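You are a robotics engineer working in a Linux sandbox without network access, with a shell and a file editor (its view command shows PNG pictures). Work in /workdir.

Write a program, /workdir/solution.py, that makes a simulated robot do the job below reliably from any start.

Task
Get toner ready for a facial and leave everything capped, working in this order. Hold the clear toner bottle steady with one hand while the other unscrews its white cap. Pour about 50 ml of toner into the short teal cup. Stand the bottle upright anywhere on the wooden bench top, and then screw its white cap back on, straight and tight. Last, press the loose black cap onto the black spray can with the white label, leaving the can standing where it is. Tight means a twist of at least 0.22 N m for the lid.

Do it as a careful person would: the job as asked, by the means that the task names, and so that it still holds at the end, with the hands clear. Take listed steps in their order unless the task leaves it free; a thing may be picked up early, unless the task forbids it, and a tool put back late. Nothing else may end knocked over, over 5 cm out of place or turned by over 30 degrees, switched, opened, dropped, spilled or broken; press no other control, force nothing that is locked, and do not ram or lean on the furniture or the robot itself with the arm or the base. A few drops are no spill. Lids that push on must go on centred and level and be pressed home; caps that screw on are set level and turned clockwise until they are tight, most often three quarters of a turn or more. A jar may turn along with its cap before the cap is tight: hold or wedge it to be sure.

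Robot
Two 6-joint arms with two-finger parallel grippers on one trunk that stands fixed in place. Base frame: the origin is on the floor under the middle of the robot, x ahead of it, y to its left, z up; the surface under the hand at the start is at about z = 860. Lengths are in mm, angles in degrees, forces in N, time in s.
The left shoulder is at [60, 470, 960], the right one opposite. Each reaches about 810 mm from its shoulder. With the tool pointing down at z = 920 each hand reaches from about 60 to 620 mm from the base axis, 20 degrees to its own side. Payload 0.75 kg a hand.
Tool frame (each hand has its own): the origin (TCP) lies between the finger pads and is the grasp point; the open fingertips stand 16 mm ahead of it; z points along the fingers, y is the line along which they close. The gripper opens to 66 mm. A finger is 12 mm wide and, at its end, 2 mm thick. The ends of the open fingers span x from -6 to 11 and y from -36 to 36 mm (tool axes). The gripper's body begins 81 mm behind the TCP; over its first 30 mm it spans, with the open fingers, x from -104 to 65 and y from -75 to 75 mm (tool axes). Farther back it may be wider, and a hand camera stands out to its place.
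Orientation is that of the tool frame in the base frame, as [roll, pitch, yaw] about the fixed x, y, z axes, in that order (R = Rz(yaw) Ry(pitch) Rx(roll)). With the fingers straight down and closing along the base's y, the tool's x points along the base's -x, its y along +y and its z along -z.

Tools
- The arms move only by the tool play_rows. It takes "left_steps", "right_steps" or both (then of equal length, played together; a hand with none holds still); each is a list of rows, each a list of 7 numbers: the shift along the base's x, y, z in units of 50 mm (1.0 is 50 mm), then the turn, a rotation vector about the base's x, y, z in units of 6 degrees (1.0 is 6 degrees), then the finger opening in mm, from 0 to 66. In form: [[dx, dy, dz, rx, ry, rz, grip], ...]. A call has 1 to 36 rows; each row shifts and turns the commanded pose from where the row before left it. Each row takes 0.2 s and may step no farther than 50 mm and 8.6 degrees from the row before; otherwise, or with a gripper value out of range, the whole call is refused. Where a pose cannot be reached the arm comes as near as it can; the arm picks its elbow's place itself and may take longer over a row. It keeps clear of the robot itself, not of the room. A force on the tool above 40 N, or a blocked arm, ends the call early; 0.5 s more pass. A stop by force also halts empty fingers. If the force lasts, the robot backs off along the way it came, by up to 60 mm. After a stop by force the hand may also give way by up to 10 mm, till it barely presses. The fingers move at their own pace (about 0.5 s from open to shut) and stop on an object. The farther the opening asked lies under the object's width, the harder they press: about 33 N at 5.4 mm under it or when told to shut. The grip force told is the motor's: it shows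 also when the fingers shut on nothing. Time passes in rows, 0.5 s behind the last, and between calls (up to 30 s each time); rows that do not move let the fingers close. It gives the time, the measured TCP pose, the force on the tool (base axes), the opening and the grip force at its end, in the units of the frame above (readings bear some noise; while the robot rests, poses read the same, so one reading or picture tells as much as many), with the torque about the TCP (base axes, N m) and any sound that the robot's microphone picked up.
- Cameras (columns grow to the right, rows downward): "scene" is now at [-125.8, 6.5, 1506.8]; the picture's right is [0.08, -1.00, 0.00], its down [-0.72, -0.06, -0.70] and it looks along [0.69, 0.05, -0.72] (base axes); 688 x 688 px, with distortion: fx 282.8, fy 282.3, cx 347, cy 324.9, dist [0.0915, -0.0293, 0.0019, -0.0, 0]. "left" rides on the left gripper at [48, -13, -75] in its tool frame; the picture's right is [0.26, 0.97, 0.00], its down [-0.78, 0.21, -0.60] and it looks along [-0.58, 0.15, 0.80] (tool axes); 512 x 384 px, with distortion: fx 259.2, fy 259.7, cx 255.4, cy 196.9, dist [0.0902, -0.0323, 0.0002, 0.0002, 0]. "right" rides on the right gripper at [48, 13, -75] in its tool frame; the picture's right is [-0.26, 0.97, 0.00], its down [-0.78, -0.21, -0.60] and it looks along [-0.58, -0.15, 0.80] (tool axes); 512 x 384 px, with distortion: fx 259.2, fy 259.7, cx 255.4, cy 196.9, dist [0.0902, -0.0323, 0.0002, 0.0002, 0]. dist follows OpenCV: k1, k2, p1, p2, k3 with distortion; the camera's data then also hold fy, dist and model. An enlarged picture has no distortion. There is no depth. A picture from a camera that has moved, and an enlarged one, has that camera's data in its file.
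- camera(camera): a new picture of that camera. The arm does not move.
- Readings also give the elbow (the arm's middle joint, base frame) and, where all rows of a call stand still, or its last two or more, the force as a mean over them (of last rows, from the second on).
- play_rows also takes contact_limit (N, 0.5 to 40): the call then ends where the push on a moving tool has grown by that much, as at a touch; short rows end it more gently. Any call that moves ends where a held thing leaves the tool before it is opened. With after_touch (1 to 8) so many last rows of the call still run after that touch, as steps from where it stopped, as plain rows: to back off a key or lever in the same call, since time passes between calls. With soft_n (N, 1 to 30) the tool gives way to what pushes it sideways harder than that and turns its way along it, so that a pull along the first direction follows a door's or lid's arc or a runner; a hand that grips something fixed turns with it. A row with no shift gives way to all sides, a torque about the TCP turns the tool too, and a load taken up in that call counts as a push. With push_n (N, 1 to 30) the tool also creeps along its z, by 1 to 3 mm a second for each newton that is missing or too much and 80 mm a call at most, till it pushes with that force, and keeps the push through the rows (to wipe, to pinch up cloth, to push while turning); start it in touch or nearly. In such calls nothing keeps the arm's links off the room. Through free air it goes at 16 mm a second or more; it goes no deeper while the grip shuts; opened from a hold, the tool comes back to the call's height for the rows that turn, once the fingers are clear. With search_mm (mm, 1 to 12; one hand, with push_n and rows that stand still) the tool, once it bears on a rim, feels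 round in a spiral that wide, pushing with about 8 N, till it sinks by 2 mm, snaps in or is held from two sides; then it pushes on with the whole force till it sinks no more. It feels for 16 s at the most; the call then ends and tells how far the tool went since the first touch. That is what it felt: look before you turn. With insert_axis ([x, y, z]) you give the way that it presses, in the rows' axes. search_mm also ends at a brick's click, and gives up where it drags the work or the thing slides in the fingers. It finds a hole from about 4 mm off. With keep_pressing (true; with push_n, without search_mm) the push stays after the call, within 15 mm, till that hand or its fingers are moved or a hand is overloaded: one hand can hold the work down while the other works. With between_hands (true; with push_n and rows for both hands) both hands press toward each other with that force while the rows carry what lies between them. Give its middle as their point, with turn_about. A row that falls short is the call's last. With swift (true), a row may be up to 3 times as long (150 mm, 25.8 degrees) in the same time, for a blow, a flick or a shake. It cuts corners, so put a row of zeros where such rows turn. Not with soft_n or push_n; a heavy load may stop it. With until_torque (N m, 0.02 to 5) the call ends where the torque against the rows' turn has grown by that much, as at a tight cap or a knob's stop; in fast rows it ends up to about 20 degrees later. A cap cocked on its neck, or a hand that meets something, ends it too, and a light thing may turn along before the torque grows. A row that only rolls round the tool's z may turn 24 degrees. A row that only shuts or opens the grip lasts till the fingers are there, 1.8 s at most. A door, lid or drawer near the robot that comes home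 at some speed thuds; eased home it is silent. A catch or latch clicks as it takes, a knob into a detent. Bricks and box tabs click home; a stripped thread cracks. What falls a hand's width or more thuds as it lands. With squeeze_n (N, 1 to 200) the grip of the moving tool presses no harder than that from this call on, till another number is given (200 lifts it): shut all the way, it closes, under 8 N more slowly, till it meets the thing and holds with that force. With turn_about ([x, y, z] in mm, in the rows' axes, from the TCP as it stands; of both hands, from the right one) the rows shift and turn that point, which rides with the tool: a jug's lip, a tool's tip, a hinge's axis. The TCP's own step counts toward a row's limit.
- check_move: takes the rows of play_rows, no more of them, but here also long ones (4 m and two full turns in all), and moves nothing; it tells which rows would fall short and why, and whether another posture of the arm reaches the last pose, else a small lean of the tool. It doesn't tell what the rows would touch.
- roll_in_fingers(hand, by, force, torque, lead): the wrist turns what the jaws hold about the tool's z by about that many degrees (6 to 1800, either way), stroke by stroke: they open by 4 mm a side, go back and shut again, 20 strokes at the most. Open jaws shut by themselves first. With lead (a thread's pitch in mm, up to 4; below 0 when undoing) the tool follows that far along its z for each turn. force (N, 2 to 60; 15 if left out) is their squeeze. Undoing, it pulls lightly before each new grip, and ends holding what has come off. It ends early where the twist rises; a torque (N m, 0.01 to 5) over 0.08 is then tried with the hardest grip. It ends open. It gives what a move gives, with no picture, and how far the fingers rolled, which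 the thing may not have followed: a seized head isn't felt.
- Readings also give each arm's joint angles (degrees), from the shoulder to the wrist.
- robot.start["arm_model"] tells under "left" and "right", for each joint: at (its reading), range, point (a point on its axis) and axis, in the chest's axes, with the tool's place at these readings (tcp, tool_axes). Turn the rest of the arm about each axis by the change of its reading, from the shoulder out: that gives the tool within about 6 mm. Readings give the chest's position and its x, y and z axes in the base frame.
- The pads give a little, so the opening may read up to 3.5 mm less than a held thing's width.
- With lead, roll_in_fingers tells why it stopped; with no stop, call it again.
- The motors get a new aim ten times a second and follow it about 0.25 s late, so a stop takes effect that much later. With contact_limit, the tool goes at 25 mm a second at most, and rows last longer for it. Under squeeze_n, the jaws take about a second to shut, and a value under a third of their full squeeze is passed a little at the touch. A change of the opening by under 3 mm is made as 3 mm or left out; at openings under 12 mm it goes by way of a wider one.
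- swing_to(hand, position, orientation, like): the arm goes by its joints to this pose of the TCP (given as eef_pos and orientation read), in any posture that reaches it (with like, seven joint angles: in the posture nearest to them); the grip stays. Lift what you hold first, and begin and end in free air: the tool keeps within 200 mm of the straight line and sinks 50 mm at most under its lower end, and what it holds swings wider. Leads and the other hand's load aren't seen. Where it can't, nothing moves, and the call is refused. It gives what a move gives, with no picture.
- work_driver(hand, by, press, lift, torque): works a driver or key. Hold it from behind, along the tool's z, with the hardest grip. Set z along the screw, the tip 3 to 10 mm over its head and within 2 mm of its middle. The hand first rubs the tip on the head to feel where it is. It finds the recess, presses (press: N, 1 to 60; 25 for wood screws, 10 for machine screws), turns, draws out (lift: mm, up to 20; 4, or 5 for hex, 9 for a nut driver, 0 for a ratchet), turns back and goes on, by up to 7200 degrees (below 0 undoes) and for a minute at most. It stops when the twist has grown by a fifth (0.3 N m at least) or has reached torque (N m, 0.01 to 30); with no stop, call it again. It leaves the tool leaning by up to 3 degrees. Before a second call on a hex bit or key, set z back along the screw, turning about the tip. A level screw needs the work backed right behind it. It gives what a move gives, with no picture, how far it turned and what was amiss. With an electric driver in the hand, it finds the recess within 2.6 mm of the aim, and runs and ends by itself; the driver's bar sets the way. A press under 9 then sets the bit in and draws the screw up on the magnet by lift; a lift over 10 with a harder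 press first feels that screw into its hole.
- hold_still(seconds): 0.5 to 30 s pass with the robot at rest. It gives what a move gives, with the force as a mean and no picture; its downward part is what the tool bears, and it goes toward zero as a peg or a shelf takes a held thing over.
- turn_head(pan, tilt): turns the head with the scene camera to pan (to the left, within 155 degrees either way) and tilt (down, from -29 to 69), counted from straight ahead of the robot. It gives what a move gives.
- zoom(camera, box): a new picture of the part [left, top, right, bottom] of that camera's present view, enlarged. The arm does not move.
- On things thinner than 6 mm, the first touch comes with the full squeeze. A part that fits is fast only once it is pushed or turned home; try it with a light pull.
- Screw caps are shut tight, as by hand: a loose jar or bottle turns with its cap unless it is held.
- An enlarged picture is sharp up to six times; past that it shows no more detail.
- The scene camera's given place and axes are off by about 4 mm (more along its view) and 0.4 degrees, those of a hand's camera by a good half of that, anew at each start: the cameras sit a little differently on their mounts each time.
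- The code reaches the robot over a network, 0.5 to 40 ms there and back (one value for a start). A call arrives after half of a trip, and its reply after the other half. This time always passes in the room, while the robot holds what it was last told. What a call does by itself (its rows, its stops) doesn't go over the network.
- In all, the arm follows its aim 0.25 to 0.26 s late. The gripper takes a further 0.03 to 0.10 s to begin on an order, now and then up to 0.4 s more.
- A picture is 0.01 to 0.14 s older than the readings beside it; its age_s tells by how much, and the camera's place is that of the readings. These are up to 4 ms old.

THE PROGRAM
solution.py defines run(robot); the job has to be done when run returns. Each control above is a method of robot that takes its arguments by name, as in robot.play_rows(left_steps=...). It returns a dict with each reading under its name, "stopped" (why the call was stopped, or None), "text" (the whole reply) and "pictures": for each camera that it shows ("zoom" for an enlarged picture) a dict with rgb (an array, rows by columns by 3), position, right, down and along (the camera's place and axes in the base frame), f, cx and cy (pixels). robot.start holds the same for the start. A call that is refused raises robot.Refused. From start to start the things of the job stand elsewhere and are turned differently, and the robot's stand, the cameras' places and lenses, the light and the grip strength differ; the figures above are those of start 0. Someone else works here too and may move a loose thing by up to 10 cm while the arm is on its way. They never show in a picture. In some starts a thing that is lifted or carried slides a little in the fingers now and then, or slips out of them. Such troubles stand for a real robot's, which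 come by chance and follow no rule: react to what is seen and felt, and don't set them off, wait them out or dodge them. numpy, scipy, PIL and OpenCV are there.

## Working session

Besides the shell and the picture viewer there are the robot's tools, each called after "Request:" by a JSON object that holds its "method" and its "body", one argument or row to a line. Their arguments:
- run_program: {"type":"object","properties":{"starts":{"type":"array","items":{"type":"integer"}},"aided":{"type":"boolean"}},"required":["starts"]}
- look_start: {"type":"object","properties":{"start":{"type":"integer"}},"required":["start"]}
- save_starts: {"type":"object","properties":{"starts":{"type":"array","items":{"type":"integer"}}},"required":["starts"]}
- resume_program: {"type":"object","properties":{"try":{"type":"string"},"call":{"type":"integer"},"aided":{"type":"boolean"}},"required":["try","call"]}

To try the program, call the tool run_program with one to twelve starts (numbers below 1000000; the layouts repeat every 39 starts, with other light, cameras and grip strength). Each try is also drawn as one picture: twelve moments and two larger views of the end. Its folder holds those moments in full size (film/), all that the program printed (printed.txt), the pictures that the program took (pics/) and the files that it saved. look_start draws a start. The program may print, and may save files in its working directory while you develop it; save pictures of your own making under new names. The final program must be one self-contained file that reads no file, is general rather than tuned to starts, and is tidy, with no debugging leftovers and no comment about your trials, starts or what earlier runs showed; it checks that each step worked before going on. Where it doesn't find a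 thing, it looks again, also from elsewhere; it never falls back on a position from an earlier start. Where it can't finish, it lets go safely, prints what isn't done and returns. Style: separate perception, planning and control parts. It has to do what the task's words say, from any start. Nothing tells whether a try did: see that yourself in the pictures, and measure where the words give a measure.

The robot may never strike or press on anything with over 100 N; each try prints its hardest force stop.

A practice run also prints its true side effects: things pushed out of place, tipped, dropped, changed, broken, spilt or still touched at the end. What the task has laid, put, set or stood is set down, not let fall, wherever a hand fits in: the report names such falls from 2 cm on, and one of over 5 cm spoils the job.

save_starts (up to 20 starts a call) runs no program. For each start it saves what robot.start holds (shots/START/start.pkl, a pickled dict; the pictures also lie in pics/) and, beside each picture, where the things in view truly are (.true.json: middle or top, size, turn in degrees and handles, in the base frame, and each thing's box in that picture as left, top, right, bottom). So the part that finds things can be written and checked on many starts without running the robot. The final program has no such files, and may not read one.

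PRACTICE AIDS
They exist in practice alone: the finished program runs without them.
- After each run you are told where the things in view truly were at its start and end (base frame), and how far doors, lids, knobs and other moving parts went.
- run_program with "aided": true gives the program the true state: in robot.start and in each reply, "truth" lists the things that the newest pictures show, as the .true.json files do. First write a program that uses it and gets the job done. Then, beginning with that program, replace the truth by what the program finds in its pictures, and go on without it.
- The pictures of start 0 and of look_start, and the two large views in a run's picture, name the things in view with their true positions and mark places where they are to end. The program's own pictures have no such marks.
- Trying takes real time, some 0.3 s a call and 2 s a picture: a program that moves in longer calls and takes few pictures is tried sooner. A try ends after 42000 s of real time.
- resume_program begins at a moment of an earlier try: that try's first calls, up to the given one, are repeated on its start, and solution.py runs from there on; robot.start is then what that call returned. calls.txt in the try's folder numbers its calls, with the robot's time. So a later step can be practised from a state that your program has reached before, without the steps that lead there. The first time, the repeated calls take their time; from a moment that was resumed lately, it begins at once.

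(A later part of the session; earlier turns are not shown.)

```bash
cd /workdir/dev; cat src/e_plan.py
```

```text
# ======================================================================================
# Planning: grasps, spots, ways and the pour, by reach and clearance
# ======================================================================================

# How a thing is taken: TCP height, run-in along the fingers, opening before, and opening read when held.
Grasp = namedtuple("Grasp", "height run_in opening width")
GRASPS = {BOTTLE: Grasp(66, 80, OPEN, 47.5), OPEN_BOTTLE: Grasp(66, 80, OPEN, 47.5),
          LID: Grasp(20.5, 45, 46, 28.2), CAP: Grasp(34, 70, OPEN, 41.9)}
HOLD_PITCH = 10        # low enough for the other hand to turn above the bottle
LIFT = 30              # things are lifted straight by this much before they are carried
CAP_HOVER, CAP_REST = 134.0, 91.5
LEAST_CLEARANCE, AMPLE_CLEARANCE = 6.0, 30.0

# A hand, the joints at which its straight approach begins, and the tool pose at which that ends.
Approach = namedtuple("Approach", "hand joints tool")


def grasp_pose(shape, place, azimuth, pitch):
    return Pose(place.apply([0, 0, GRASPS[shape].height]), tool_axes(azimuth, pitch))


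def backed(tool, distance):
    return tool.shifted(-distance * tool.axis)


def nominal_load(shape, pitch):
    return Load(shape, grasp_pose(shape, standing((0, 0)), 0, pitch).inverse() @ standing((0, 0)))


def holding(load, xy, height, azimuth):
    """The tool pose, pointing along `azimuth`, at which a held thing is upright at this place."""
    hand = load.grip.inverse()
    return standing(xy, height, azimuth - hand.azimuth) @ hand


def strain(q):
    """How awkward a posture is: wrist nearly straight, arm nearly stretched, or a joint near its end."""
    return 0.5 * (max(0, 28 - abs(q[4])) + max(0, 35 - q[2]) + max(0, abs(q[3]) - 115) + max(0, abs(q[5]) - 145))


def plan_of(verdict):
    return verdict and verdict[2]


def best_of(options, judge):
    """The best plan among options (cost, arguments...). `judge` gives (clearance, further cost, plan) or None."""
    best, best_worth = None, -np.inf
    for cost, *arguments in sorted(options, key=lambda option: option[0]):
        if AMPLE_CLEARANCE - cost <= best_worth:
            break
        verdict = judge(*arguments)
        if verdict and verdict[0] >= LEAST_CLEARANCE:
            worth = min(verdict[0], AMPLE_CLEARANCE) - cost - verdict[1]
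            if worth > best_worth:
                best, best_worth = verdict[2], worth
    return best


class Pour(namedtuple("Pour", "cup azimuth side heights path")):
    """The bottle tips about the level line along `azimuth`, to one `side`, with its lip over the cup."""

    TILTS = (35, 50, 65, 80, 95, 110)
    hand = "left"

    @property
    def joints(self):
        return self.path[0]

    def tool(self, load, tilt, height=None):
        height = np.interp(tilt, self.TILTS, self.heights) if height is None else height
        along = about_z(self.azimuth)[:, 0]
        forward = self.side * np.cross(along, UP)
        lip = self.cup.p - 8 * forward + height * UP
        upright = holding(load, lip - 11 * forward, height - MOUTH, self.azimuth)
        return upright.turned(turn(self.side * tilt * along), lip)


class Planner:
    def __init__(self, rig, world):
        self.rig, self.world, self.arms = rig, world, rig.arms

    # ---- checks

    def radial(self, hand, point):
        return heading(point[:2] - self.arms[hand].shoulder[:2])

    def reach(self, hand, point):
        return np.linalg.norm(point[:2] - self.arms[hand].shoulder[:2])

    def clearance(self, bodies, ignored=(), others=(), aloft=False):
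        """The least gap between an arm in these states and the bench, things, clutter and other arms."""
        middles, radii = (np.concatenate(part) for part in zip(*[body.balls() for body in bodies]))
        ends = np.concatenate([np.r_[body.finger_points(), body.load_points()] for body in bodies])
        floor = (middles[:, 2] - radii).min() + 8 if not aloft else min((middles[:, 2] - radii).min(), ends[:, 2].min()) + 5
        points, radii = np.r_[middles, ends], np.r_[radii, np.zeros(len(ends))]
        gaps = [self.world.distance(points, ignored), self.world.clutter.distance(points) + 6]
        gaps += [other.distance(points) for other in others]
        return min(floor - BENCH_Z, (np.min(gaps, 0) - radii).min())

    def path(self, hand, poses, bend=0):
        """Joints along straight moves through these poses, with the wrist well bent (to one side, if given)."""
        arm, paths = self.arms[hand], []
        line = [pose for a, b in zip(poses, poses[1:]) for pose in a.line_to(b, 30, 10)]
        for first in arm.postures(poses[0]):
            rest = arm.trace(line, first, jump=25) if first[4] * bend >= 0 else None
            if rest is not None and min(abs(q[4]) for q in [first, *rest]) > 11 and np.abs([first, *rest]).max() < 168:
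                paths.append([first, *rest])
        return min(paths, key=lambda path: abs(path[0][3]) + abs(path[0][5]), default=None)

    def assess(self, hand, poses, width, load=None, bend=0, ignored=(), others=()):
        """Clearance, strain and joints of straight moves through these poses; None if they can't be made."""
        path = self.path(hand, poses, bend)
        if path is None:
            return None
        bodies = [Body(self.arms[hand], q, width, load) for q in path]
        return self.clearance(bodies, ignored, others), max(map(strain, path)), path

    def bend(self, hand):
        return np.sign(self.rig.joints(hand)[4])

    # ---- ways through free air

    def raised(self, hand, q, level):
        """Joints in the same posture with the TCP at least `level` above the bench."""
        arm = self.arms[hand]
        pose = arm.true_pose(q)
        rise = BENCH_Z + level - pose.p[2]
        if rise <= 0:
            return q
        higher = arm.solve(pose.shifted(rise * UP), q)
        if higher is not None and higher[4] * np.sign(q[4]) > 14 and np.abs(higher - q).max() < 50:
            return higher
        return q - np.degrees(rise / max(self.reach(hand, pose.p), 300)) * np.eye(6)[1]

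    def route(self, hand, goal, lowest=40):
        """Four joint readings from here to `goal`: up, across and down, no higher than needed."""
        arm, start, load = self.arms[hand], self.rig.joints(hand), self.world.loads[hand]
        others = [self.world.body(OTHER[hand])]

        def bodies(path):
            return [Body(arm, q, self.rig.width(hand), load) for q in path]

        def gap(path):
            return self.clearance(bodies(path), (), others, aloft=True)

        for wish in (25, 12):
            first, last = min(wish, gap([start]) - 4), min(wish, gap([goal]) - 4)
            across = 50 if start[4] * goal[4] < 0 else wish
            for level in range(lowest, 441, 40):
                way = [start, self.raised(hand, start, level), self.raised(hand, goal, level), goal]
                legs = [[a, *joint_line(a, b, 2.5)] for a, b in zip(way, way[1:])]
                if gap(legs[1]) < across or gap(legs[0]) < first or gap(legs[2]) < last:
                    continue
                if load is None or max(angle_between((body.tool @ load.grip).axis, UP) for body in bodies(legs[1])) < 45 \
                        or load.shape is not OPEN_BOTTLE:
                    return way
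        raise Trouble(f"there is no clear way for the {hand} hand")

    # ---- taking and setting down

    def taking(self, hand, shape, place, azimuth, pitch, bend=0, others=()):
        tool, grasp = grasp_pose(shape, place, azimuth, pitch), GRASPS[shape]
        verdict = self.assess(hand, [backed(tool, grasp.run_in), tool, tool.shifted(LIFT * UP)], grasp.opening,
                              None, bend, (shape,), others)
        return verdict and (*verdict[:2], Approach(hand, verdict[2][0], tool))

    def setting(self, hand, load, xy, azimuth, bend, others=()):
        tool, grasp = holding(load, xy, 0, azimuth), GRASPS[load.shape]
        down = self.assess(hand, [tool.shifted(LIFT * UP), tool], grasp.opening, load, bend, (load.shape,), others)
        away = down and self.assess(hand, [tool, backed(tool, grasp.run_in)], grasp.opening, None, bend, (load.shape,), others)
        return away and (min(down[0], away[0]), max(down[1], away[1]), Approach(hand, down[2][0], tool))

    def take(self, hand, shape, pitches, bend=0):
        """How to take a standing thing; the first of the pitches is preferred."""
        place = self.world.places[shape]
        others = [self.world.body(OTHER[hand])]
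        return best_of([(0.1 * abs(aside) + 0.6 * abs(pitch - pitches[0]), self.radial(hand, place.p) + aside, pitch)
                        for aside in range(-80, 81, 10) for pitch in pitches],
                       lambda azimuth, pitch: self.taking(hand, shape, place, azimuth, pitch, bend, others))

    def spots(self, room):
        """Points of the bench top with this much free room around them."""
        x, y = np.meshgrid(np.arange(self.world.clutter.front + 85, 600, 20), np.arange(-380, 400, 20))
        points = np.c_[x.ravel(), y.ravel(), np.full(x.size, BENCH_Z + 10)]
        return points[np.minimum(self.world.distance(points), self.world.clutter.distance(points)) > room]

    def put_aside(self, hand):
        """Where and how to set the held thing down, near by and out of the way."""
        load, here = self.world.loads[hand], self.rig.pose(hand)
        others, bend = [self.world.body(OTHER[hand])], self.bend(hand)
        spots = self.spots(load.shape.radius + 30)
        crowding = np.maximum(0, 110 - np.minimum(self.world.distance(spots), others[0].distance(spots + 50 * UP)))
        return best_of([(0.03 * np.linalg.norm((spot - here.p)[:2]) + 0.3 * crowd + 0.05 * max(0, self.reach(hand, spot) - 450)
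                         + 0.1 * abs(aside), spot, self.radial(hand, spot) + aside)
                        for spot, crowd in zip(spots, crowding) for aside in (-40, -20, 0, 20, 40)],
                       lambda spot, azimuth: self.setting(hand, load, spot, azimuth, bend, others))

    # ---- the bottle

    def turning(self, xy, holder, wound=75):
        """How the right hand comes down on the bottle's neck, wound up for a stroke, while `holder` has the bottle."""
        tool = Pose(on_bench(xy, LID_SEAT + GRASPS[LID].height), tool_axes(self.radial("right", xy) - wound, 90))
        verdict = self.assess("right", [backed(tool, GRASPS[LID].run_in), tool], GRASPS[LID].opening,
                              ignored=(BOTTLE, OPEN_BOTTLE), others=[holder])
        return verdict and (*verdict[:2], Approach("right", verdict[2][0], tool))

    def steadied(self, shape, xy, azimuth):
        """Judges a hold on a standing bottle that lets the right hand work on its cap, in the scene camera's view."""
        hold = self.taking("left", shape, standing(xy), azimuth, HOLD_PITCH, -1)
        if not hold or hold[0] < LEAST_CLEARANCE:
            return None
        holder = Body(self.arms["left"], self.arms["left"].solve(hold[2].tool, hold[2].joints), GRASPS[BOTTLE].width)
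        turning = self.turning(xy, holder)
        seen = visible_share(COLLAR, standing(xy, COLLAR_SEAT), self.rig.lens("scene"), self.world.hider((shape,), [holder]))
        return turning and seen > 0.6 and (min(hold[0], turning[0] + 15), hold[1] + turning[1] + 60 * (1 - seen), hold[2])

    def steadying(self, shape):
        """How to hold the bottle where it stands; None if that is no place to work on it."""
        xy = self.world.places[shape].p
        if not 300 < self.reach("right", xy) < 575 or self.world.distance(xy + 40 * UP, (shape,)) < shape.radius + 20:
            return None
        return best_of([(0.1 * abs(aside), self.radial("left", xy) + aside) for aside in range(-45, 46, 15)],
                       lambda azimuth: self.steadied(shape, xy, azimuth))

    def work_spot(self):
        """Where and how to stand the held bottle to work on it."""
        load, bend = self.world.loads["left"], self.bend("left")
        spots = self.spots(load.shape.radius + 28)
        spots = spots[[330 < self.reach("right", spot) < 560 for spot in spots]]
        crowding = np.maximum(0, 90 - self.world.distance(spots))

        def judge(spot, azimuth):
            setting = self.setting("left", load, spot, azimuth, bend)
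            hold = setting and setting[0] > LEAST_CLEARANCE and self.steadied(load.shape, spot, azimuth)
            return hold and (min(setting[0], hold[0] - 4), setting[1] + hold[1] + self.hindrance(spot), setting[2])

        return best_of([(0.04 * abs(self.reach("right", spot) - 480) + 0.03 * max(0, self.reach("left", spot) - 600)
                         + 0.2 * crowd + 0.1 * abs(aside), spot, self.radial("left", spot) + aside)
                        for spot, crowd in zip(spots, crowding) for aside in range(-45, 46, 15)], judge)

    def hindrance(self, spot):
        """How much a bottle at this spot would be in the right hand's way to the can and its cap."""
        cost = 0.0
        for shape in {CAN, CAP} & set(self.world.places):
            place = self.world.places[shape].p
            behind, aside, _ = (place - spot) @ about_z(self.radial("right", place))
            cost += 0.2 * max(0, 100 - abs(aside)) * (0 < behind < 170)
        return cost

    def lid_azimuth(self, xy):
        """How to turn the hand with the white cap over the neck so that the scene camera sees cap and collar."""
        load, scene, holder = self.world.loads["right"], self.rig.lens("scene"), self.world.body("left")

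        def judge(azimuth):
            tool = holding(load, xy, MOUTH + 3, azimuth)
            verdict = self.assess("right", [tool.shifted(LIFT * UP), tool], GRASPS[LID].width, bend=self.bend("right"))
            if verdict is None:
                return None
            hidden = self.world.hider((OPEN_BOTTLE,), [holder, Body(self.arms["right"], verdict[2][-1], GRASPS[LID].width)])
            seen = visible_share(LID, tool @ load.grip, scene, hidden) + visible_share(COLLAR, standing(xy, COLLAR_SEAT), scene, hidden)
            return AMPLE_CLEARANCE, 40 * (2 - seen), Approach("right", verdict[2][0], tool)

        return best_of([(0.05 * abs(wound - 80), self.radial("right", xy) + wound) for wound in range(-60, 141, 10)], judge)

    # ---- the pour

    def pour(self):
        load, cup, bend = self.world.loads["left"], self.world.places[CUP], self.bend("left")
        skin = np.r_[Body.SKIN, load.grip.apply(load.shape.skin)]

        def lip_height(plan, tilt):
            lowest = plan.tool(load, tilt, 92).apply(skin)
            for rise in range(0, 120, 5):
                points = lowest + rise * UP
                if points[:, 2].min() > BENCH_Z + 16 and CUP.distance(points - cup.p).min() > 13:
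                    break
            return 92 + rise

        def judge(azimuth, side, extra):
            plan = Pour(cup, azimuth, side, None, None)
            plan = plan._replace(heights=[lip_height(plan, tilt) + extra for tilt in Pour.TILTS])
            verdict = self.assess("left", [plan.tool(load, tilt) for tilt in Pour.TILTS], GRASPS[BOTTLE].width, load, bend, (CUP,))
            return verdict and (*verdict[:2], plan._replace(path=verdict[2]))

        return best_of([(0.08 * abs(aside) + 8 * (side < 0) + 0.5 * extra, self.radial("left", cup.p) + aside, side, extra)
                        for aside in range(-90, 91, 10) for side in (1, -1) for extra in (0, 20, 45)], judge)

    def viewpoint(self, hand, target, elevations, points, others):
        """Joints at which a hand's camera sees these points, from near the first of the elevations."""
        arm, lens = self.arms[hand], self.rig.lens(hand)
        mount = self.rig.pose(hand).inverse() @ lens.pose
        rays = lens.rays([(lens.centre[0], row) for row in (90, 190, 270)]) @ lens.pose.R

        def judge(elevation, distance, azimuth, ray, spin):
            sight = tool_axes(azimuth, elevation, spin)
            camera = Pose(target - distance * sight[:, 2], sight @ turn_between(mount.R @ ray, UP) @ mount.R)
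            q = arm.solve(camera @ mount.inverse(), np.zeros(6), margin=8)
            if q is None or abs(q[4]) < 14:
                return None
            body = Body(arm, q, OPEN)
            seen = 1 - self.world.hider((CUP,), [body, *others])(sight_lines(points, camera.p)).any(1).mean()
            return seen > 0.6 and (self.clearance([body], (), others) - 25, strain(q) + 40 * (1 - seen), q)

        return best_of([(0.8 * abs(elevation - elevations[0]) + 0.02 * distance + 0.1 * abs(aside) + 0.02 * abs(spin) + k,
                         elevation, distance, self.radial(hand, target) + aside, ray, spin)
                        for elevation in elevations for distance in (260, 340, 420, 500) for aside in (-40, -20, 0, 20, 40)
                        for k, ray in enumerate(rays) for spin in (-150, -110, -60, 0, 60, 110, 150)], judge)

    def watch(self, pour):
        """Joints at which the right camera looks into the cup, past the pouring bottle."""
        cup, load = pour.cup, self.world.loads["left"]
        others = [Body(self.arms["left"], q, GRASPS[BOTTLE].width, load) for q in pour.path[2::3]]
        inside = cup.apply(CUP.wall([CUP.height], np.arange(0, 360, 30)) * [0.8, 0.8, 1])
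        behind = (inside - cup.p) @ about_z(self.radial("right", cup.p))[:, 0]
        return self.viewpoint("right", cup.p + 45 * UP, (52, 48, 44, 40, 37), inside[behind < 8], others)

    # ---- the can

    def capping(self, hand, load, azimuth, bend, others=()):
        can = self.world.places[CAN].p
        tool = holding(load, can, CAP_REST, azimuth)
        down = self.assess(hand, [holding(load, can, CAP_HOVER + 20, azimuth), tool], OPEN, load, bend, (CAN, CAP), others)
        away = down and self.assess(hand, [tool, backed(tool, GRASPS[CAP].run_in)], OPEN, None, bend, (CAN, CAP), others)
        return away and (min(down[0], away[0]), max(down[1], away[1]), Approach(hand, down[2][0], tool))

    def cap_over_can(self, hand):
        load, bend, others = self.world.loads[hand], self.bend(hand), [self.world.body(OTHER[hand])]
        return best_of([(0.1 * abs(aside), self.radial(hand, self.world.places[CAN].p) + aside) for aside in range(-70, 71, 10)],
                       lambda azimuth: self.capping(hand, load, azimuth, bend, others))

    def take_cap(self):
        """Which hand takes the black cap, and how, so that it can also press it onto the can."""
        cap, can = self.world.places[CAP], self.world.places[CAN]

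        def judge(hand, pitch, bend):
            def keep(verdict):
                return verdict and (*verdict[:2], verdict)

            asides, load = range(-70, 71, 10), nominal_load(CAP, pitch)
            taking = best_of([(0.1 * abs(aside), self.radial(hand, cap.p) + aside) for aside in asides],
                             lambda azimuth: keep(self.taking(hand, CAP, cap, azimuth, pitch, bend)))
            capping = taking and best_of([(0.1 * abs(aside), self.radial(hand, can.p) + aside) for aside in asides],
                                         lambda azimuth: keep(self.capping(hand, load, azimuth, bend)))
            return capping and (min(taking[0], capping[0]), max(taking[1], capping[1]), taking[2])

        return best_of([(0.15 * abs(pitch - 60) + 0.01 * self.reach(hand, can.p), hand, pitch, bend)
                        for hand in HANDS for pitch in (75, 67, 60, 52, 45, 38, 32, 28) for bend in (1, -1)], judge)
```

```bash
cd /workdir/dev; cat src/f_rig.py src/g_hands.py
```

```text
# ======================================================================================
# Control: motions and pictures in true coordinates
# ======================================================================================

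ROW_UNITS = np.repeat([50.0, 6.0], 3)
ROWS_PER_CALL = 36


def pose_read(reading, hand):
    axes = Rotation.from_euler("xyz", reading[hand + "_orientation"], degrees=True).as_matrix()
    return Pose(np.array(reading[hand + "_eef_pos"]), axes)


class Rig:
    """The robot with its calibration applied."""

    def __init__(self, robot):
        self.robot, self.reading = robot, robot.start
        self.arms = {hand: Arm(robot.start, hand) for hand in HANDS}
        self.calibration = Calibration(self.arms)
        self.opening = dict.fromkeys(HANDS, OPEN)
        self.command = {hand: self.read_pose(hand) for hand in HANDS}
        self.pictures = robot.start["pictures"]
        self.mounts = {hand: self.read_pose(hand).inverse() @ View(self.pictures[hand]).given for hand in HANDS}
        self.sounds = ""

    # ---- readings

    def joints(self, hand):
        return np.array(self.reading[hand + "_joint angles"])[Arm.JOINTS]

    def fine_joints(self, hand):
        return self.arms[hand].unread(self.read_pose(hand), self.joints(hand))

    def read_pose(self, hand):
        return pose_read(self.reading, hand)

    def pose(self, hand):
        return self.arms[hand].correction(self.joints(hand)) @ self.read_pose(hand)

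    def width(self, hand):
        return self.reading[hand + "_grip_width"]

    def force(self, hand):
        return np.array(self.reading[hand + "_contact_force"])

    def twist(self, hand):
        """The torque that resists a clockwise turn of the hand."""
        return -np.dot(self.reading[hand + "_torque"], self.read_pose(hand).axis)

    # ---- motions

    def call(self, control, **arguments):
        reply = getattr(self.robot, control)(**arguments)
        self.sounds += "".join(line for line in reply["text"].splitlines() if line.startswith("heard"))
        if "left_eef_pos" in reply:
            self.reading = reply
        return reply

    def wait(self, seconds):
        self.call("hold_still", seconds=seconds)

    def play(self, hand, poses):
        """Commands poses, as the robot reads them, a row each."""
        for first in range(0, len(poses), ROWS_PER_CALL):
            way = [self.command[hand], *poses[first:first + ROWS_PER_CALL]]
            rows = [[*(a.step_to(b) / ROW_UNITS).tolist(), self.opening[hand]] for a, b in zip(way, way[1:])]
            reply = self.call("play_rows", **{hand + "_steps": rows})
            if reply["stopped"] or "out of reach" in reply["text"]:
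                self.command[hand] = self.read_pose(hand)
                raise Stopped(f"the {hand} arm stopped: {reply['stopped'] or 'out of reach'}")
            self.command[hand] = way[-1]

    def lead(self, hand):
        """The joints, and by how much their commands lead them."""
        q = self.fine_joints(hand)
        return q, self.arms[hand].unread(self.command[hand], q) - q

    def play_joints(self, hand, path, nudge=False):
        """Plays a path of joint readings, each command leading its joint by the drag that it will meet."""
        arm, poses = self.arms[hand], [self.command[hand]]
        start, lead = self.lead(hand)
        for before, q in zip([start, *path], path):
            low, high = arm.drag(q)
            if nudge:
                lead = np.clip(lead + 0.7 * (q - before), low - 0.6, high + 0.6)
            else:
                lead = np.clip(lead + 6 * (q - before), low, high)
            poses += poses[-1].line_to(arm.read_pose(q + lead), 45, 8)
        self.play(hand, poses[1:])

    def swing(self, hand, q):
        pose = self.arms[hand].read_pose(q)
        reply = self.call("swing_to", hand=hand, position=pose.p.tolist(), like=np.insert(q, 2, 0.0).tolist(),
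                          orientation=Rotation.from_matrix(pose.R).as_euler("xyz", degrees=True).tolist())
        self.command[hand] = self.read_pose(hand) if reply["stopped"] else pose
        if reply["stopped"]:
            raise Stopped(f"the {hand} arm stopped: {reply['stopped']}")

    def glide(self, hand, goal, pace=6.0):
        """Goes by the joints through free air, at up to `pace` degrees a row."""
        start, way = self.joints(hand), [goal]
        if start[4] * goal[4] < 0:
            try:
                return self.swing(hand, goal)
            except self.robot.Refused:  # rows get past the straight wrist only while it is not rolled
                way = [start * [1, 1, 1, 0, 1, 0], goal * [1, 1, 1, 0, 1, 0], goal]
        self.play_joints(hand, [q for a, b in zip([start, *way], way) for q in joint_line(a, b, pace)])
        if np.abs(self.joints(hand) - goal).max() > 1.5:  # the robot's aim is not the one kept here: set it anew
            self.swing(hand, goal)

    def follow(self, hand, poses):
        path = self.arms[hand].trace(poses, self.joints(hand), margin=0.0)
        if path is None:
            raise Trouble(f"the {hand} arm cannot follow its path")
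        self.play_joints(hand, path)

    def move(self, hand, goal, mm=12.0, within=None):
        """Straight move at up to `mm` a row; with `within` the rest error is then worked off."""
        self.follow(hand, self.pose(hand).line_to(goal, mm))
        if within:
            self.settle(hand, goal, within)

    def settle(self, hand, goal, within):
        """Nudges the hand till it is `within` mm of the goal sideways, and about twice that in height."""
        for _ in range(8):
            path = self.arms[hand].trace([goal], self.joints(hand), jump=8, margin=0.0)
            if path is None or np.linalg.norm(self.pose(hand).step_to(goal) * [1, 1, 0.4, 0.5, 0.5, 0.5]) < within:
                return
            self.play_joints(hand, path, nudge=True)

    def roll(self, hand, angle, rise=0.0, rate=12.0, about=Pose(np.zeros(3), about_y(180))):
        """Turns the hand anticlockwise about the z axis of `about` (tool's frame), rising along it."""
        count = int(np.ceil(abs(angle) / rate))
        self.play(hand, [self.command[hand] @ about @ Pose(rise * k * UP, about_z(angle * k)) @ about.inverse()
                         for k in np.arange(1, count + 1) / count])

    def lean(self, hand, tool, newtons):
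        """Presses down harder by so much, keeping the hand over the place of `tool` and turned like it."""
        arm, (q, lead) = self.arms[hand], self.lead(hand)
        here = arm.true_pose(q)
        path = arm.trace([Pose(np.r_[tool.p[:2], here.p[2]], tool.R)], q, jump=8, margin=0.0)
        if path is None:
            raise Trouble(f"the {hand} hand has slid off")
        aim = arm.read_pose(q + lead + arm.give(q, -newtons * UP) + 0.6 * (path[0] - q))
        self.play(hand, self.command[hand].line_to(aim, 3, 1))

    def relax(self, hand):
        """Takes the pressure off: commands the hand to stay where it is."""
        arm, (q, lead) = self.arms[hand], self.lead(hand)
        self.play(hand, self.command[hand].line_to(arm.read_pose(q + np.mean(arm.drag(q), 0)), 5, 1))

    def grip(self, hand, opening):
        if opening != self.opening[hand]:
            self.opening[hand] = float(opening)
            self.play(hand, [self.command[hand]] * 3)

    # ---- pictures

    def _view(self, camera, picture):
        if camera == "scene":
            return self.calibration.scene_view(picture)
        return self.calibration.hand_view(camera, self.joints(camera), picture)

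    def picture(self, camera):
        return self._view(camera, self.call("camera", camera=camera)["pictures"][camera])

    def lens(self, camera):
        """What the camera would see now, without taking a picture."""
        view = self._view(camera, self.pictures[camera])
        if camera == "scene":
            return view
        return view.at(self.arms[camera].camera_pose(self.joints(camera), self.read_pose(camera) @ self.mounts[camera]))

    def zoom(self, camera, point, radius):
        """An enlarged picture of a ball in space."""
        lens = self.lens(camera)
        pixels = lens.project(point + radius * np.r_[lens.pose.R.T[:2], -lens.pose.R.T[:2]])
        half = lens.size / 2 * np.clip(np.max(np.ptp(pixels, axis=0) / lens.size), 1 / 6, 1)
        middle = np.clip((pixels.min(0) + pixels.max(0)) / 2, half, lens.size - half)
        box = np.clip(np.r_[middle - half, middle + half], 0, np.r_[lens.size, lens.size])
        return self._view(camera, self.call("zoom", camera=camera, box=box.tolist())["pictures"]["zoom"])


# ======================================================================================
# Control: finding, taking and setting down
# ======================================================================================

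class Hands:
    """Handles the things on the bench, and keeps the world in step with what it does."""

    PARKED = np.array([-28.0, -29, 100, 0, 109, -28])
    # Outlooks of the left hand, mirrored for the right one: x, y, z, turn from straight out, pitch and roll.
    OUTLOOKS = [(200, 590, 1150, -28, 90, 0), (400, 480, 1130, 0, 80, 0), (330, 330, 1090, 0, 90, -60), (300, 60, 1090, 0, 90, 0), (420, 160, 1090, 0, 80, 90),
                (330, 40, 1090, 0, 80, -90), (400, 60, 1130, 20, 25, 100), (330, 180, 1130, -25, 20, -120),
                (440, 300, 1110, -20, 45, 120)]

    def __init__(self, robot):
        self.rig = Rig(robot)
        self.world = World(self.rig)
        self.eyes, self.planner = Eyes(self.rig, self.world), Planner(self.rig, self.world)

    # ---- looking about

    def outlooks(self, hand):
        arm = self.rig.arms[hand]
        for x, y, z, aside, pitch, roll in self.OUTLOOKS:
            point = np.array([x, y * arm.side, z])
            axes = tool_axes(self.planner.radial(hand, point) + aside * arm.side, pitch, roll * arm.side)
            q = arm.solve(Pose(point, axes), np.array([45, 0, 100, 0, 60 if pitch > 40 else -30, roll]))
            if q is not None:
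                yield q

    def survey(self):
        """Calibrates arms and cameras against the bench, and finds the things of the job and the clutter."""
        rig, calibration, shots = self.rig, self.rig.calibration, []
        for hand in HANDS:
            rig.swing(hand, self.PARKED)
        tiles = self.eyes.tiles()
        calibration.grain_map = GrainMap(tiles)
        for hand in HANDS:
            for q in self.outlooks(hand):
                try:
                    rig.swing(hand, q)
                except rig.robot.Refused:
                    continue
                rig.wait(0.5)
                shots.append((hand, rig.joints(hand), rig.picture(hand).picture))
                calibration.add(*shots[-1])
            rig.swing(hand, self.PARKED)
            if calibration.count(hand) < 3:
                raise Trouble(f"the {hand} camera could not be matched to the bench")
        tiles = [calibration.scene_view(tile.picture) for tile in tiles]
        self.world.clutter = Clutter(tiles + [calibration.hand_view(*shot) for shot in shots])
        for shape in (BOTTLE, CUP, CAN, CAP):
            self.note(shape, self.eyes.search(shape, tiles, Eyes.TILES, 130))
        self.world.clutter.settle(self.world.places)

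    def note(self, shape, guess):
        """Takes a close look at a likely place of a thing; tells whether it is there."""
        pose = guess and self.eyes.look(shape, guess, ("scene", *HANDS))
        if pose:
            self.world.places[shape] = pose
        return bool(pose)

    def find(self, shape):
        """Looks for a thing near its last place, then with the arms out of the way, then from the hands."""
        last = self.world.places.get(shape)
        if last and self.note(shape, self.eyes.search_around(shape, last.p)):
            return
        for hand in HANDS:
            self.stand_back(hand)
        if not self.note(shape, self.eyes.search(shape, self.eyes.tiles(), Eyes.TILES, 130)) and not self.find_by_hand(shape):
            raise Trouble(f"the {shape.name} is not to be found")
        self.world.clutter.settle({shape: self.world.places[shape]})

    def find_by_hand(self, shape):
        for hand in HANDS:
            if not self.world.loads[hand]:
                for q in self.outlooks(hand):
                    self.travel(hand, q, lowest=200)
                    view = self.rig.picture(hand)
                    centre = meet_level(view.pose.p, view.pose.axis, BENCH_Z)
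                    if view.pose.axis[2] < -0.5 and self.note(shape, self.eyes.search(shape, [view], [centre], 200)):
                        return True
                self.stand_back(hand)
        return False

    def refresh(self, target=None):
        """Checks that things are where they were, the target closely; finds those that aren't, and tells if any."""
        moved = self.eyes.doubtful(target)
        if target:
            last = self.world.places.get(target)
            if not self.note(target, last) or last.gap_to(self.world.places[target])[0] > 4:
                moved.append(target)
        lasts = dict(self.world.places)
        for shape in moved:
            self.find(shape)
        return target in moved or any(lasts[shape].gap_to(self.world.places[shape])[0] > 8 for shape in moved)

    # ---- moving

    def travel(self, hand, goal, lowest=40):
        way = self.planner.route(hand, goal, lowest)
        for start, end in zip(way, way[1:]):
            if np.abs(end - start).max() > 0.3:
                self.rig.glide(hand, end, 3.0 if self.world.loads[hand] else 6.0)

    def stand_back(self, hand):
        """Takes an arm out of the scene camera's way, unless it is steadying something."""
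        if not self.world.loads[hand]:
            self.travel(hand, self.PARKED, lowest=200)
        elif not self.steadies(hand):
            q = self.planner.raised(hand, self.rig.joints(hand), 200)
            self.travel(hand, np.r_[min(q[0], max(q[0] - 30, 5)), q[1:]], lowest=200)

    def steadies(self, hand):
        return bool(self.world.loads[hand]) and self.world.held_pose(hand).p[2] < BENCH_Z + 6

    def approach(self, plan, target=None):
        """Takes a hand to the beginning of a plan, and plans anew if things have moved meanwhile."""
        self.refresh(target)
        for _ in range(4):
            way = plan()
            if way is None:
                raise Trouble(f"there is no room to get at {'the ' + target.name if target else 'a free spot'}")
            self.travel(way.hand, way.joints)
            if not self.refresh(target):
                return way
        raise Trouble("things keep moving")

    # ---- taking and setting down

    def close(self, hand, shape):
        self.rig.grip(hand, SHUT)
        if not self.grips(hand, shape):
            raise Trouble(f"the {hand} hand has missed the {shape.name}")

    def grips(self, hand, shape):
        return abs(self.rig.width(hand) - GRASPS[shape].width) < 3.5

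    def take(self, shape, plan):
        """Closes a hand on a standing thing; gives that hand."""
        rig, grasp = self.rig, GRASPS[shape]
        way = self.approach(plan, shape)
        hand, place = way.hand, self.world.places[shape]
        rig.grip(hand, grasp.opening)
        rig.move(hand, Pose(place.apply([0, 0, grasp.height]), way.tool.R), mm=10, within=1.0)
        self.close(hand, shape)
        tool = rig.pose(hand)
        grip = tool.inverse() @ Pose(self.world.places.pop(shape).p, about_z(tool.azimuth) @ place.R)
        self.world.loads[hand] = Load(shape, Pose(grip.p * [1, 0, 1], grip.R))
        return hand

    def lift(self, hand, height=LIFT):
        self.rig.move(hand, self.rig.pose(hand).shifted(height * UP), mm=8)
        self.check_hold(hand)

    def check_hold(self, hand, cameras=("scene",)):
        shape = self.world.loads[hand].shape
        if not self.grips(hand, shape):
            raise Trouble(f"the {shape.name} has left the {hand} hand")
        return self.eyes.check_grip(hand, cameras)

    def set_down(self, hand, plan):
        """Stands the held thing on the bench and draws the hand back."""
        way = self.approach(plan)
        spot = (way.tool @ self.world.loads[hand].grip).p
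        self.check_hold(hand)
        self.rig.move(hand, holding(self.world.loads[hand], spot, -1.5, way.tool.azimuth), mm=4)
        shape = self.world.loads[hand].shape
        self.release(hand)
        self.refresh(shape)

    def release(self, hand):
        """Opens the hand and draws it back along its fingers."""
        load = self.world.loads[hand]
        if load:
            self.world.places[load.shape] = standing(self.world.held_pose(hand).p)
            self.world.loads[hand] = None
        self.rig.grip(hand, OPEN)
        tool, joints = self.rig.pose(hand), self.rig.joints(hand)
        for distance in (80, 60, 45, 25) if tool.axis[2] > -0.95 else (45, 25):
            if self.rig.arms[hand].trace(tool.line_to(backed(tool, distance)), joints, jump=20):
                return self.rig.move(hand, backed(tool, distance))

    def let_go(self):
        """Sets down whatever is held, and takes both hands clear."""
        for hand in ("right", "left"):
            if self.world.loads[hand] and self.grips(hand, self.world.loads[hand].shape) and not self.steadies(hand):
                self.set_down(hand, lambda: self.planner.put_aside(hand))
            elif self.rig.pose(hand).p[2] < BENCH_Z + 200 or self.world.loads[hand]:
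                self.release(hand)
            self.rig.grip(hand, OPEN)
            self.stand_back(hand)
```

```bash
cd /workdir/dev; cat src/h_job.py; cat src/z_dbg.py
```

```text
# ======================================================================================
# The job
# ======================================================================================

class Job(Hands):
    """The steps of the job. Each can be begun again with everything standing on the bench."""

    WANTED_ML = 50.0
    STROKE, LEAD = 150.0, 0.012  # degrees that a stroke turns the cap, and mm that it rises for each
    TIGHT, WRIST_FRICTION = 0.28, 0.06  # N m

    def __init__(self, robot):
        super().__init__(robot)
        self.bottle = BOTTLE

    # ---- the bottle and its cap

    def steady_bottle(self):
        """Has the left hand hold the bottle as it stands where the right hand can work on it."""
        shape, planner = self.bottle, self.planner
        for _ in range(3):
            if not self.world.loads["left"]:
                if planner.steadying(shape):
                    self.take(shape, lambda: planner.steadying(shape))
                    return
                self.lift(self.take(shape, lambda: planner.take("left", shape, (10, 20, 30, 40))))
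            self.set_down("left", planner.work_spot)
        raise Trouble("the bottle does not stay within the right hand's reach")

    def sight(self, shape, seat):
        """The pose of a part at this height on the steadied bottle, or None if it isn't there."""
        guess = standing(self.world.held_pose("left").p, seat)
        return self.eyes.look(shape, guess, spread=(6, 6, 0.5, 0.7, 0.7), within=(BOTTLE, OPEN_BOTTLE))

    def reach_for_lid(self, wound):
        """Brings the right fingers around the cap on the steadied bottle, the wrist wound up by so much."""
        lid = self.sight(LID, LID_SEAT)
        neck = (lid or self.world.held_pose("left")).p
        way = self.approach(lambda: plan_of(self.planner.turning(neck, self.world.body("left"), wound)))
        self.rig.grip("right", GRASPS[LID].opening)
        self.rig.move("right", way.tool, mm=6, within=0.8)
        return way.tool

    def wind_back(self, tool):
        """Lets go of the cap and turns the wrist back to `tool` for another stroke."""
        rig, joints = self.rig, self.rig.joints("right")
        rig.grip("right", 40)
        rig.roll("right", joints[5] - rig.arms["right"].solve(tool, joints, margin=0.0)[5], rate=22)
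        rig.settle("right", tool, 0.8)

    def lid_comes_off(self):
        rig = self.rig
        tools = {hand: rig.pose(hand) for hand in HANDS}
        rig.move("right", tools["right"].shifted(20 * UP), mm=3)
        rises = {hand: rig.pose(hand).p[2] - tools[hand].p[2] for hand in HANDS}
        if rises["left"] < 4 and rises["right"] > 15 and self.grips("right", LID):
            return True
        rig.move("right", tools["right"], mm=3)
        return False

    def unscrew(self):
        rig, world = self.rig, self.world
        tool = self.reach_for_lid(self.STROKE / 2)
        for stroke in range(8):
            if stroke:
                self.wind_back(tool.shifted(min(stroke, 2) * self.STROKE * self.LEAD * UP))
            self.close("right", LID)
            rig.roll("right", self.STROKE, rise=self.STROKE * self.LEAD)
            if stroke >= 2 and self.lid_comes_off():
                self.bottle = OPEN_BOTTLE
                world.loads = {"left": Load(OPEN_BOTTLE, world.loads["left"].grip), "right": nominal_load(LID, 90)}
                return self.lift("right", 20)
        raise Trouble("the white cap does not come off")

    def uncap(self):
        if self.bottle is BOTTLE:
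            self.steady_bottle()
            self.unscrew()
            self.set_down("right", lambda: self.planner.put_aside("right"))
            self.stand_back("right")

    # ---- the pour

    def tip(self, plan, start, end, rate):
        tilts = np.linspace(start, end, 1 + int(np.ceil(abs(end - start) / rate)))[1:]
        self.rig.follow("left", [plan.tool(self.world.loads["left"], tilt) for tilt in tilts])

    def measure(self, plan):
        seen = self.eyes.volume("right", self.watched_cup)
        if seen is None or np.linalg.norm((seen[1].p - plan.cup.p)[:2]) > 12:
            raise Trouble("the cup is no longer under the bottle")
        self.watched_cup = seen[1]
        return seen[0]

    def run_toner(self, plan, tilt):
        """Tips the bottle on from `tilt` for a slow stream, and back as the cup gets its measure; gives the last tilt."""
        history = []
        try:
            while True:
                volume = self.measure(plan)
                if volume > 0:
                    history.append((self.rig.reading["t"], volume))
                elif history and history[-1][1] > 20:
                    raise Trouble("the toner's level is lost from view")
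                flow = np.polyfit(*np.transpose(history[-3:]), 1)[0] if len(history) > 1 else 3.0 * (volume > 0)
                missing = self.WANTED_ML - volume
                if missing < 0.5 + 1.1 * flow:
                    return tilt
                if tilt >= Pour.TILTS[-1]:
                    raise Trouble("no more toner comes out of the bottle")
                step = np.clip(0.35 * (np.clip(missing / 4, 1.2, 3.0) - flow), -1.0, 1.0)
                self.rig.follow("left", [plan.tool(self.world.loads["left"], tilt + step)])
                tilt += step
        finally:
            if self.grips("left", OPEN_BOTTLE):
                self.tip(plan, tilt, Pour.TILTS[0], 6)

    def pour(self):
        if self.world.loads["left"] is None:
            self.take(OPEN_BOTTLE, lambda: self.planner.take("left", OPEN_BOTTLE, (10, 20)))
        self.lift("left")
        for _ in range(3):
            plan = self.approach(self.planner.pour, CUP)
            lookout = self.planner.watch(plan)
            if lookout is None:
                raise Trouble("the right camera cannot look into the cup")
            self.travel("right", lookout)
            if not self.refresh(CUP):
                break
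        else:
            raise Trouble("the cup keeps moving")
        self.watched_cup, tilt = plan.cup, 58
        for _ in range(3):
            if self.measure(plan) > self.WANTED_ML - 4:
                break
            self.check_hold("left", ("scene", "right"))
            self.tip(plan, Pour.TILTS[0], tilt, 3)
            tilt = self.run_toner(plan, tilt) - 4
        self.poured = self.measure(plan)
        self.stand_back("right")

    # ---- closing the bottle

    def lid_over(self, neck, height, azimuth):
        return holding(self.world.loads["right"], neck.p, height, azimuth)

    def lid_height(self):
        return self.world.held_pose("right").p[2] - BENCH_Z

    def seat_lid(self):
        """Lowers the held cap over the neck, by eye, and anew wherever it lands on the rim."""
        rig, world = self.rig, self.world
        neck = self.sight(COLLAR, COLLAR_SEAT) or world.held_pose("left")
        azimuth = self.approach(lambda: self.planner.lid_azimuth(neck.p)).tool.azimuth
        self.check_hold("right", ("scene", "right"))
        for _ in range(8):
            rig.move("right", self.lid_over(neck, MOUTH + 6, azimuth), mm=5, within=0.8)
            neck = self.sight(COLLAR, COLLAR_SEAT) or neck
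            self.eyes.check_grip("right", spread=(2, 2, 0.5, 1, 1))
            rig.move("right", self.lid_over(neck, MOUTH + 3, azimuth), mm=3, within=0.5)
            rig.move("right", self.lid_over(neck, MOUTH - 6, azimuth), mm=2)
            if self.lid_height() < MOUTH - 3:
                rig.move("right", self.lid_over(neck, LID_SEAT + 1, azimuth), mm=2)
                if self.lid_height() < LID_SEAT + 7:
                    return
            grip = world.loads["right"].grip
            world.loads["right"] = Load(LID, grip.shifted((self.lid_height() - MOUTH) * UP))
            self.eyes.check_grip("right", spread=(2, 2, 0.3, 1, 1))
        raise Trouble("the white cap does not go onto the neck")

    def tighten(self, tool):
        """Turns the cap clockwise, stroke by stroke, until it resists enough or the bottle turns along."""
        rig, twists = self.rig, []
        for _ in range(6):
            self.close("right", LID)
            turned, step = 0.0, 6.0
            while turned < self.STROKE:
                rig.roll("right", -step, rise=-step * self.LEAD, rate=5)
                turned += step
                twists.append(rig.twist("right") - self.WRIST_FRICTION)
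                if min(twists[-2:]) > self.TIGHT and len(twists) > 1 or np.sum(np.array(twists[-12:]) > 0.8 * self.TIGHT) > 9:
                    return
                step = 12.0 if twists[-1] < 0.05 else 3.0
            self.wind_back(tool)
        raise Trouble("the white cap does not get tight")

    def recap(self):
        rig, world = self.rig, self.world
        self.steady_bottle()
        if self.bottle is OPEN_BOTTLE:
            self.lift(self.take(LID, lambda: self.planner.take("right", LID, (90,))))
            self.seat_lid()
            grip = world.loads["right"].grip
            self.bottle, world.loads = BOTTLE, {"left": Load(BOTTLE, world.loads["left"].grip), "right": None}
            rig.roll("right", -self.STROKE, rise=-self.STROKE * self.LEAD, rate=8, about=grip)
            neck = (rig.pose("right") @ grip).p
            tool = plan_of(self.planner.turning(neck, world.body("left"), -self.STROKE / 2)).tool
            self.wind_back(tool)
        else:
            tool = self.reach_for_lid(-self.STROKE / 2)
        self.tighten(tool)
        rig.relax("right")
        self.let_go()
        self.refresh(BOTTLE)

    # ---- the can

    def press_cap(self, hand, tool):
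        """Presses the held cap down till it snaps home; tells whether it did."""
        rig = self.rig
        rig.sounds = ""
        try:
            rig.move(hand, tool.shifted(-1.5 * UP), mm=4)
            for _ in range(18):
                if "snap" in rig.sounds or rig.force(hand)[2] > 36:
                    break
                rig.lean(hand, tool, 2.5)
            rig.relax(hand)
        except Stopped:
            pass
        return "snap" in rig.sounds

    def cap_can(self):
        rig, world = self.rig, self.world
        self.refresh(CAN)
        hand = self.take(CAP, self.planner.take_cap)
        self.lift(hand)
        for _ in range(3):
            azimuth = self.approach(lambda: self.planner.cap_over_can(hand), CAN).tool.azimuth
            self.check_hold(hand, ("scene", hand))
            rig.move(hand, holding(world.loads[hand], world.places[CAN].p, CAP_HOVER, azimuth), mm=6, within=1.0)
            if self.press_cap(hand, holding(world.loads[hand], world.places[CAN].p, CAP_REST, azimuth)):
                world.loads[hand] = None
                world.places[CAPPED_CAN] = world.places.pop(CAN)
                return self.let_go()
            self.lift(hand, CAP_HOVER - CAP_REST)
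        raise Trouble("the black cap does not snap onto the can")

    # ---- all of it

    def attempt(self, step, tries=4):
        """Does a step, and after a mishap clears the hands and begins it again; tells whether it got done."""
        for count in range(tries):
            try:
                if count:
                    self.let_go()
                step()
                return True
            except (Trouble, self.rig.robot.Refused) as trouble:
                print(f"{step.__name__}: {trouble}")
        return False

    def do(self):
        steps = [(self.survey, "finding the things"), (self.uncap, "unscrewing the white cap"), (self.pour, "pouring the toner"),
                 (self.recap, "screwing the white cap back on"), (self.cap_can, "pressing the black cap onto the can")]
        for index, (step, _) in enumerate(steps):
            if not self.attempt(step):
                self.attempt(self.let_go, tries=2)
                print("Not done: " + "; ".join(name for _, name in steps[index:]) + ".")
                return
        print(f"Done: about {self.poured:.0f} ml of toner are in the cup, and bottle and can are capped.")


def run(robot):
    Job(robot).do()


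import pickle, os, time, traceback
np.set_printoptions(suppress=True,linewidth=200,precision=1)
LOG=[]; STACK=[]; OUT=open('dbg.txt','w'); J=[None]
def say(*a): print(' '*len(STACK),*a,file=OUT,flush=True)
TN={BOTTLE:'toner bottle',OPEN_BOTTLE:'toner bottle',LID:'lid',CUP:'mixing cup',CAN:'deodorant can',CAPPED_CAN:'deodorant can',CAP:'deodorant can cap'}
class Spy:
    def __init__(s,robot):
        s._r=robot; s.start=robot.start; s.Refused=robot.Refused; s.n=0; s.truth={}
    def __getattr__(s,name):
        f=getattr(s._r,name)
        def g(**kw):
            s.n+=1; r=f(**kw); rig=J[0].rig
            for t in r.get('truth') or []: s.truth[t['name']]=t
            if name in('camera','zoom'):
                pic=dict(list(r['pictures'].values())[0]); v=rig._view(kw['camera'],pic); W=J[0].world
                pic['rgb']=cv2.imencode('.jpg',pic['rgb'],[1,97,cv2.IMWRITE_JPEG_SAMPLING_FACTOR,cv2.IMWRITE_JPEG_SAMPLING_FACTOR_444])[1]
                LOG.append(dict(tag=f'{s.n}:'+'/'.join(STACK[-3:]),cam=kw['camera']+('_zoom' if name=='zoom' else ''),pic=pic,pose=tuple(v.pose),truth=r.get('truth'),t=rig.reading['t'],
                    tool={h:tuple(rig.pose(h)) for h in HANDS},q={h:rig.joints(h) for h in HANDS},w={h:rig.width(h) for h in HANDS},places={k.name:tuple(p) for k,p in W.places.items()},
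                    loads={h:l and (l.shape.name,tuple(l.grip)) for h,l in W.loads.items()}))
            extra=[l for l in r['text'].split('\n') if not l.startswith(('left_','right_','chest','head','t:','stops so far')) and 'joints allow' not in l and ('heard' in l or name not in('camera','zoom'))]
            if extra or r['stopped']: say('!',s.n,name,r['stopped'],str(extra)[:200])
            return r
        return g
def brief(x):
    if isinstance(x,Shape): return x.name
    if isinstance(x,Approach): return f'{x.hand} q{x.joints.round()} {x.tool.p-860*UP} az{x.tool.azimuth:.0f}'
    if isinstance(x,Pour): return f'pour az{x.azimuth:.0f} side{x.side} h{x.heights} q{x.joints.round()}'
    if isinstance(x,Pose): return str(x.p-860*UP)
    if isinstance(x,(float,np.floating)): return '%.2f'%x
    if isinstance(x,np.ndarray): return str(x)
    if isinstance(x,(list,tuple)) and len(x)<5: return '('+','.join(brief(y) for y in x)+')'
    if isinstance(x,(str,int,bool,type(None),np.bool_)): return str(x)
    return '.'
def tpose(shape):
    t=J[0].rig.robot.truth.get(TN.get(shape)); 
    return t and (np.array(t.get('centre') or t.get('top'))-860*UP)
def trace(cls,name,enter=True,post=None,quiet=False):
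    f=getattr(cls,name)
    def g(self,*a,**k):
        rig=J[0].rig; head=f"{name}({','.join(brief(x) for x in a)})"
        if enter: say(f"[{rig.robot.n} L{len(LOG)} t{rig.reading['t']:.0f}]",head)
        STACK.append(name); t=time.process_time()
        try: r=f(self,*a,**k)
        except Exception as e:
            STACK.pop(); say('EXC',name,repr(e)[:150]); raise
        STACK.pop(); t=time.process_time()-t; p=post(self,r,*a,**k) if post else ''
        if (not enter or post) and not (quiet and not r): say('' if enter else f'L{len(LOG)}',head if not enter else name,'->',brief(r),p,'cpu%.0f'%t if t>2 else '')
        return r
    g.__name__=name; setattr(cls,name,g)
def state(h):
    rig=J[0].rig; return f"{h} {rig.pose(h).p-860*UP} F{rig.force(h)} w{rig.width(h)} ff{rig.reading[h+'_finger_force']}"
def heldvs(h):
    W=J[0].world; l=W.loads[h]
    if not l: return ''
    P=W.held_pose(h); c={LID:9,CAP:24.5}.get(l.shape,69); t=tpose(l.shape)
    return f'grip{l.grip.p} tilt{angle_between(P.axis,UP):.1f} mid{P.apply([0,0,c])-860*UP} true{t}'
for n in 'survey uncap pour recap cap_can steady_bottle unscrew seat_lid tighten take set_down let_go find find_by_hand release lift run_toner'.split(): trace(Job,n)
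trace(Job,'close',False,lambda s,r,h,sh:state(h))
trace(Job,'lid_comes_off',False,lambda s,r:state('right')+' '+state('left'))
trace(Job,'lid_height',False,lambda s,r:state('right'))
trace(Job,'press_cap',False,lambda s,r,h,t:state(h))
trace(Job,'measure',False,lambda s,r,p:f"t{s.rig.reading['t']} tilt{angle_between(s.world.held_pose('left').axis,UP):.1f}")
trace(Rig,'twist',False,lambda s,r,h:f'q6 {s.joints(h)[5]}')
trace(Eyes,'look',False,lambda s,r,sh,*a,**k:f'true{tpose(sh)}')
trace(Eyes,'search',False)
_rl=read_level
def read_level(v,c):
    r=_rl(v,c); say('level %.1f contrast %.2f'%r); return r
trace(Eyes,'doubtful',False,quiet=True)
trace(Eyes,'check_grip',False,lambda s,r,h,*a,**k:heldvs(h))
for n in 'take steadying work_spot put_aside lid_azimuth pour watch take_cap cap_over_can'.split(): trace(Planner,n,False)
def run(robot):
    job=J[0]=Job(Spy(robot))
    try: job.do()
    except Exception: traceback.print_exc(file=OUT); print('CRASH',traceback.format_exc()[-300:])
    finally:
        rig=job.rig; C=rig.calibration; say('end',rig.robot.n,rig.reading['t'],[round(C.misfit(t,C.scene_error,rig.arms[t.hand].error).std(),1).item() for t in C.ties])
        for k in('toner bottle','lid','mixing cup','deodorant can','deodorant can cap'): say({a:b for a,b in rig.robot.truth.get(k,{}).items() if a not in('size','box')})
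        pickle.dump(LOG,open('log.pkl','wb')); pickle.dump(dict(start=robot.start,err={h:rig.arms[h].error for h in HANDS},scene=C.scene_error,solid=job.world.clutter and np.packbits(job.world.clutter.solid),front=job.world.clutter and job.world.clutter.front),open('cal.pkl','wb'))
```

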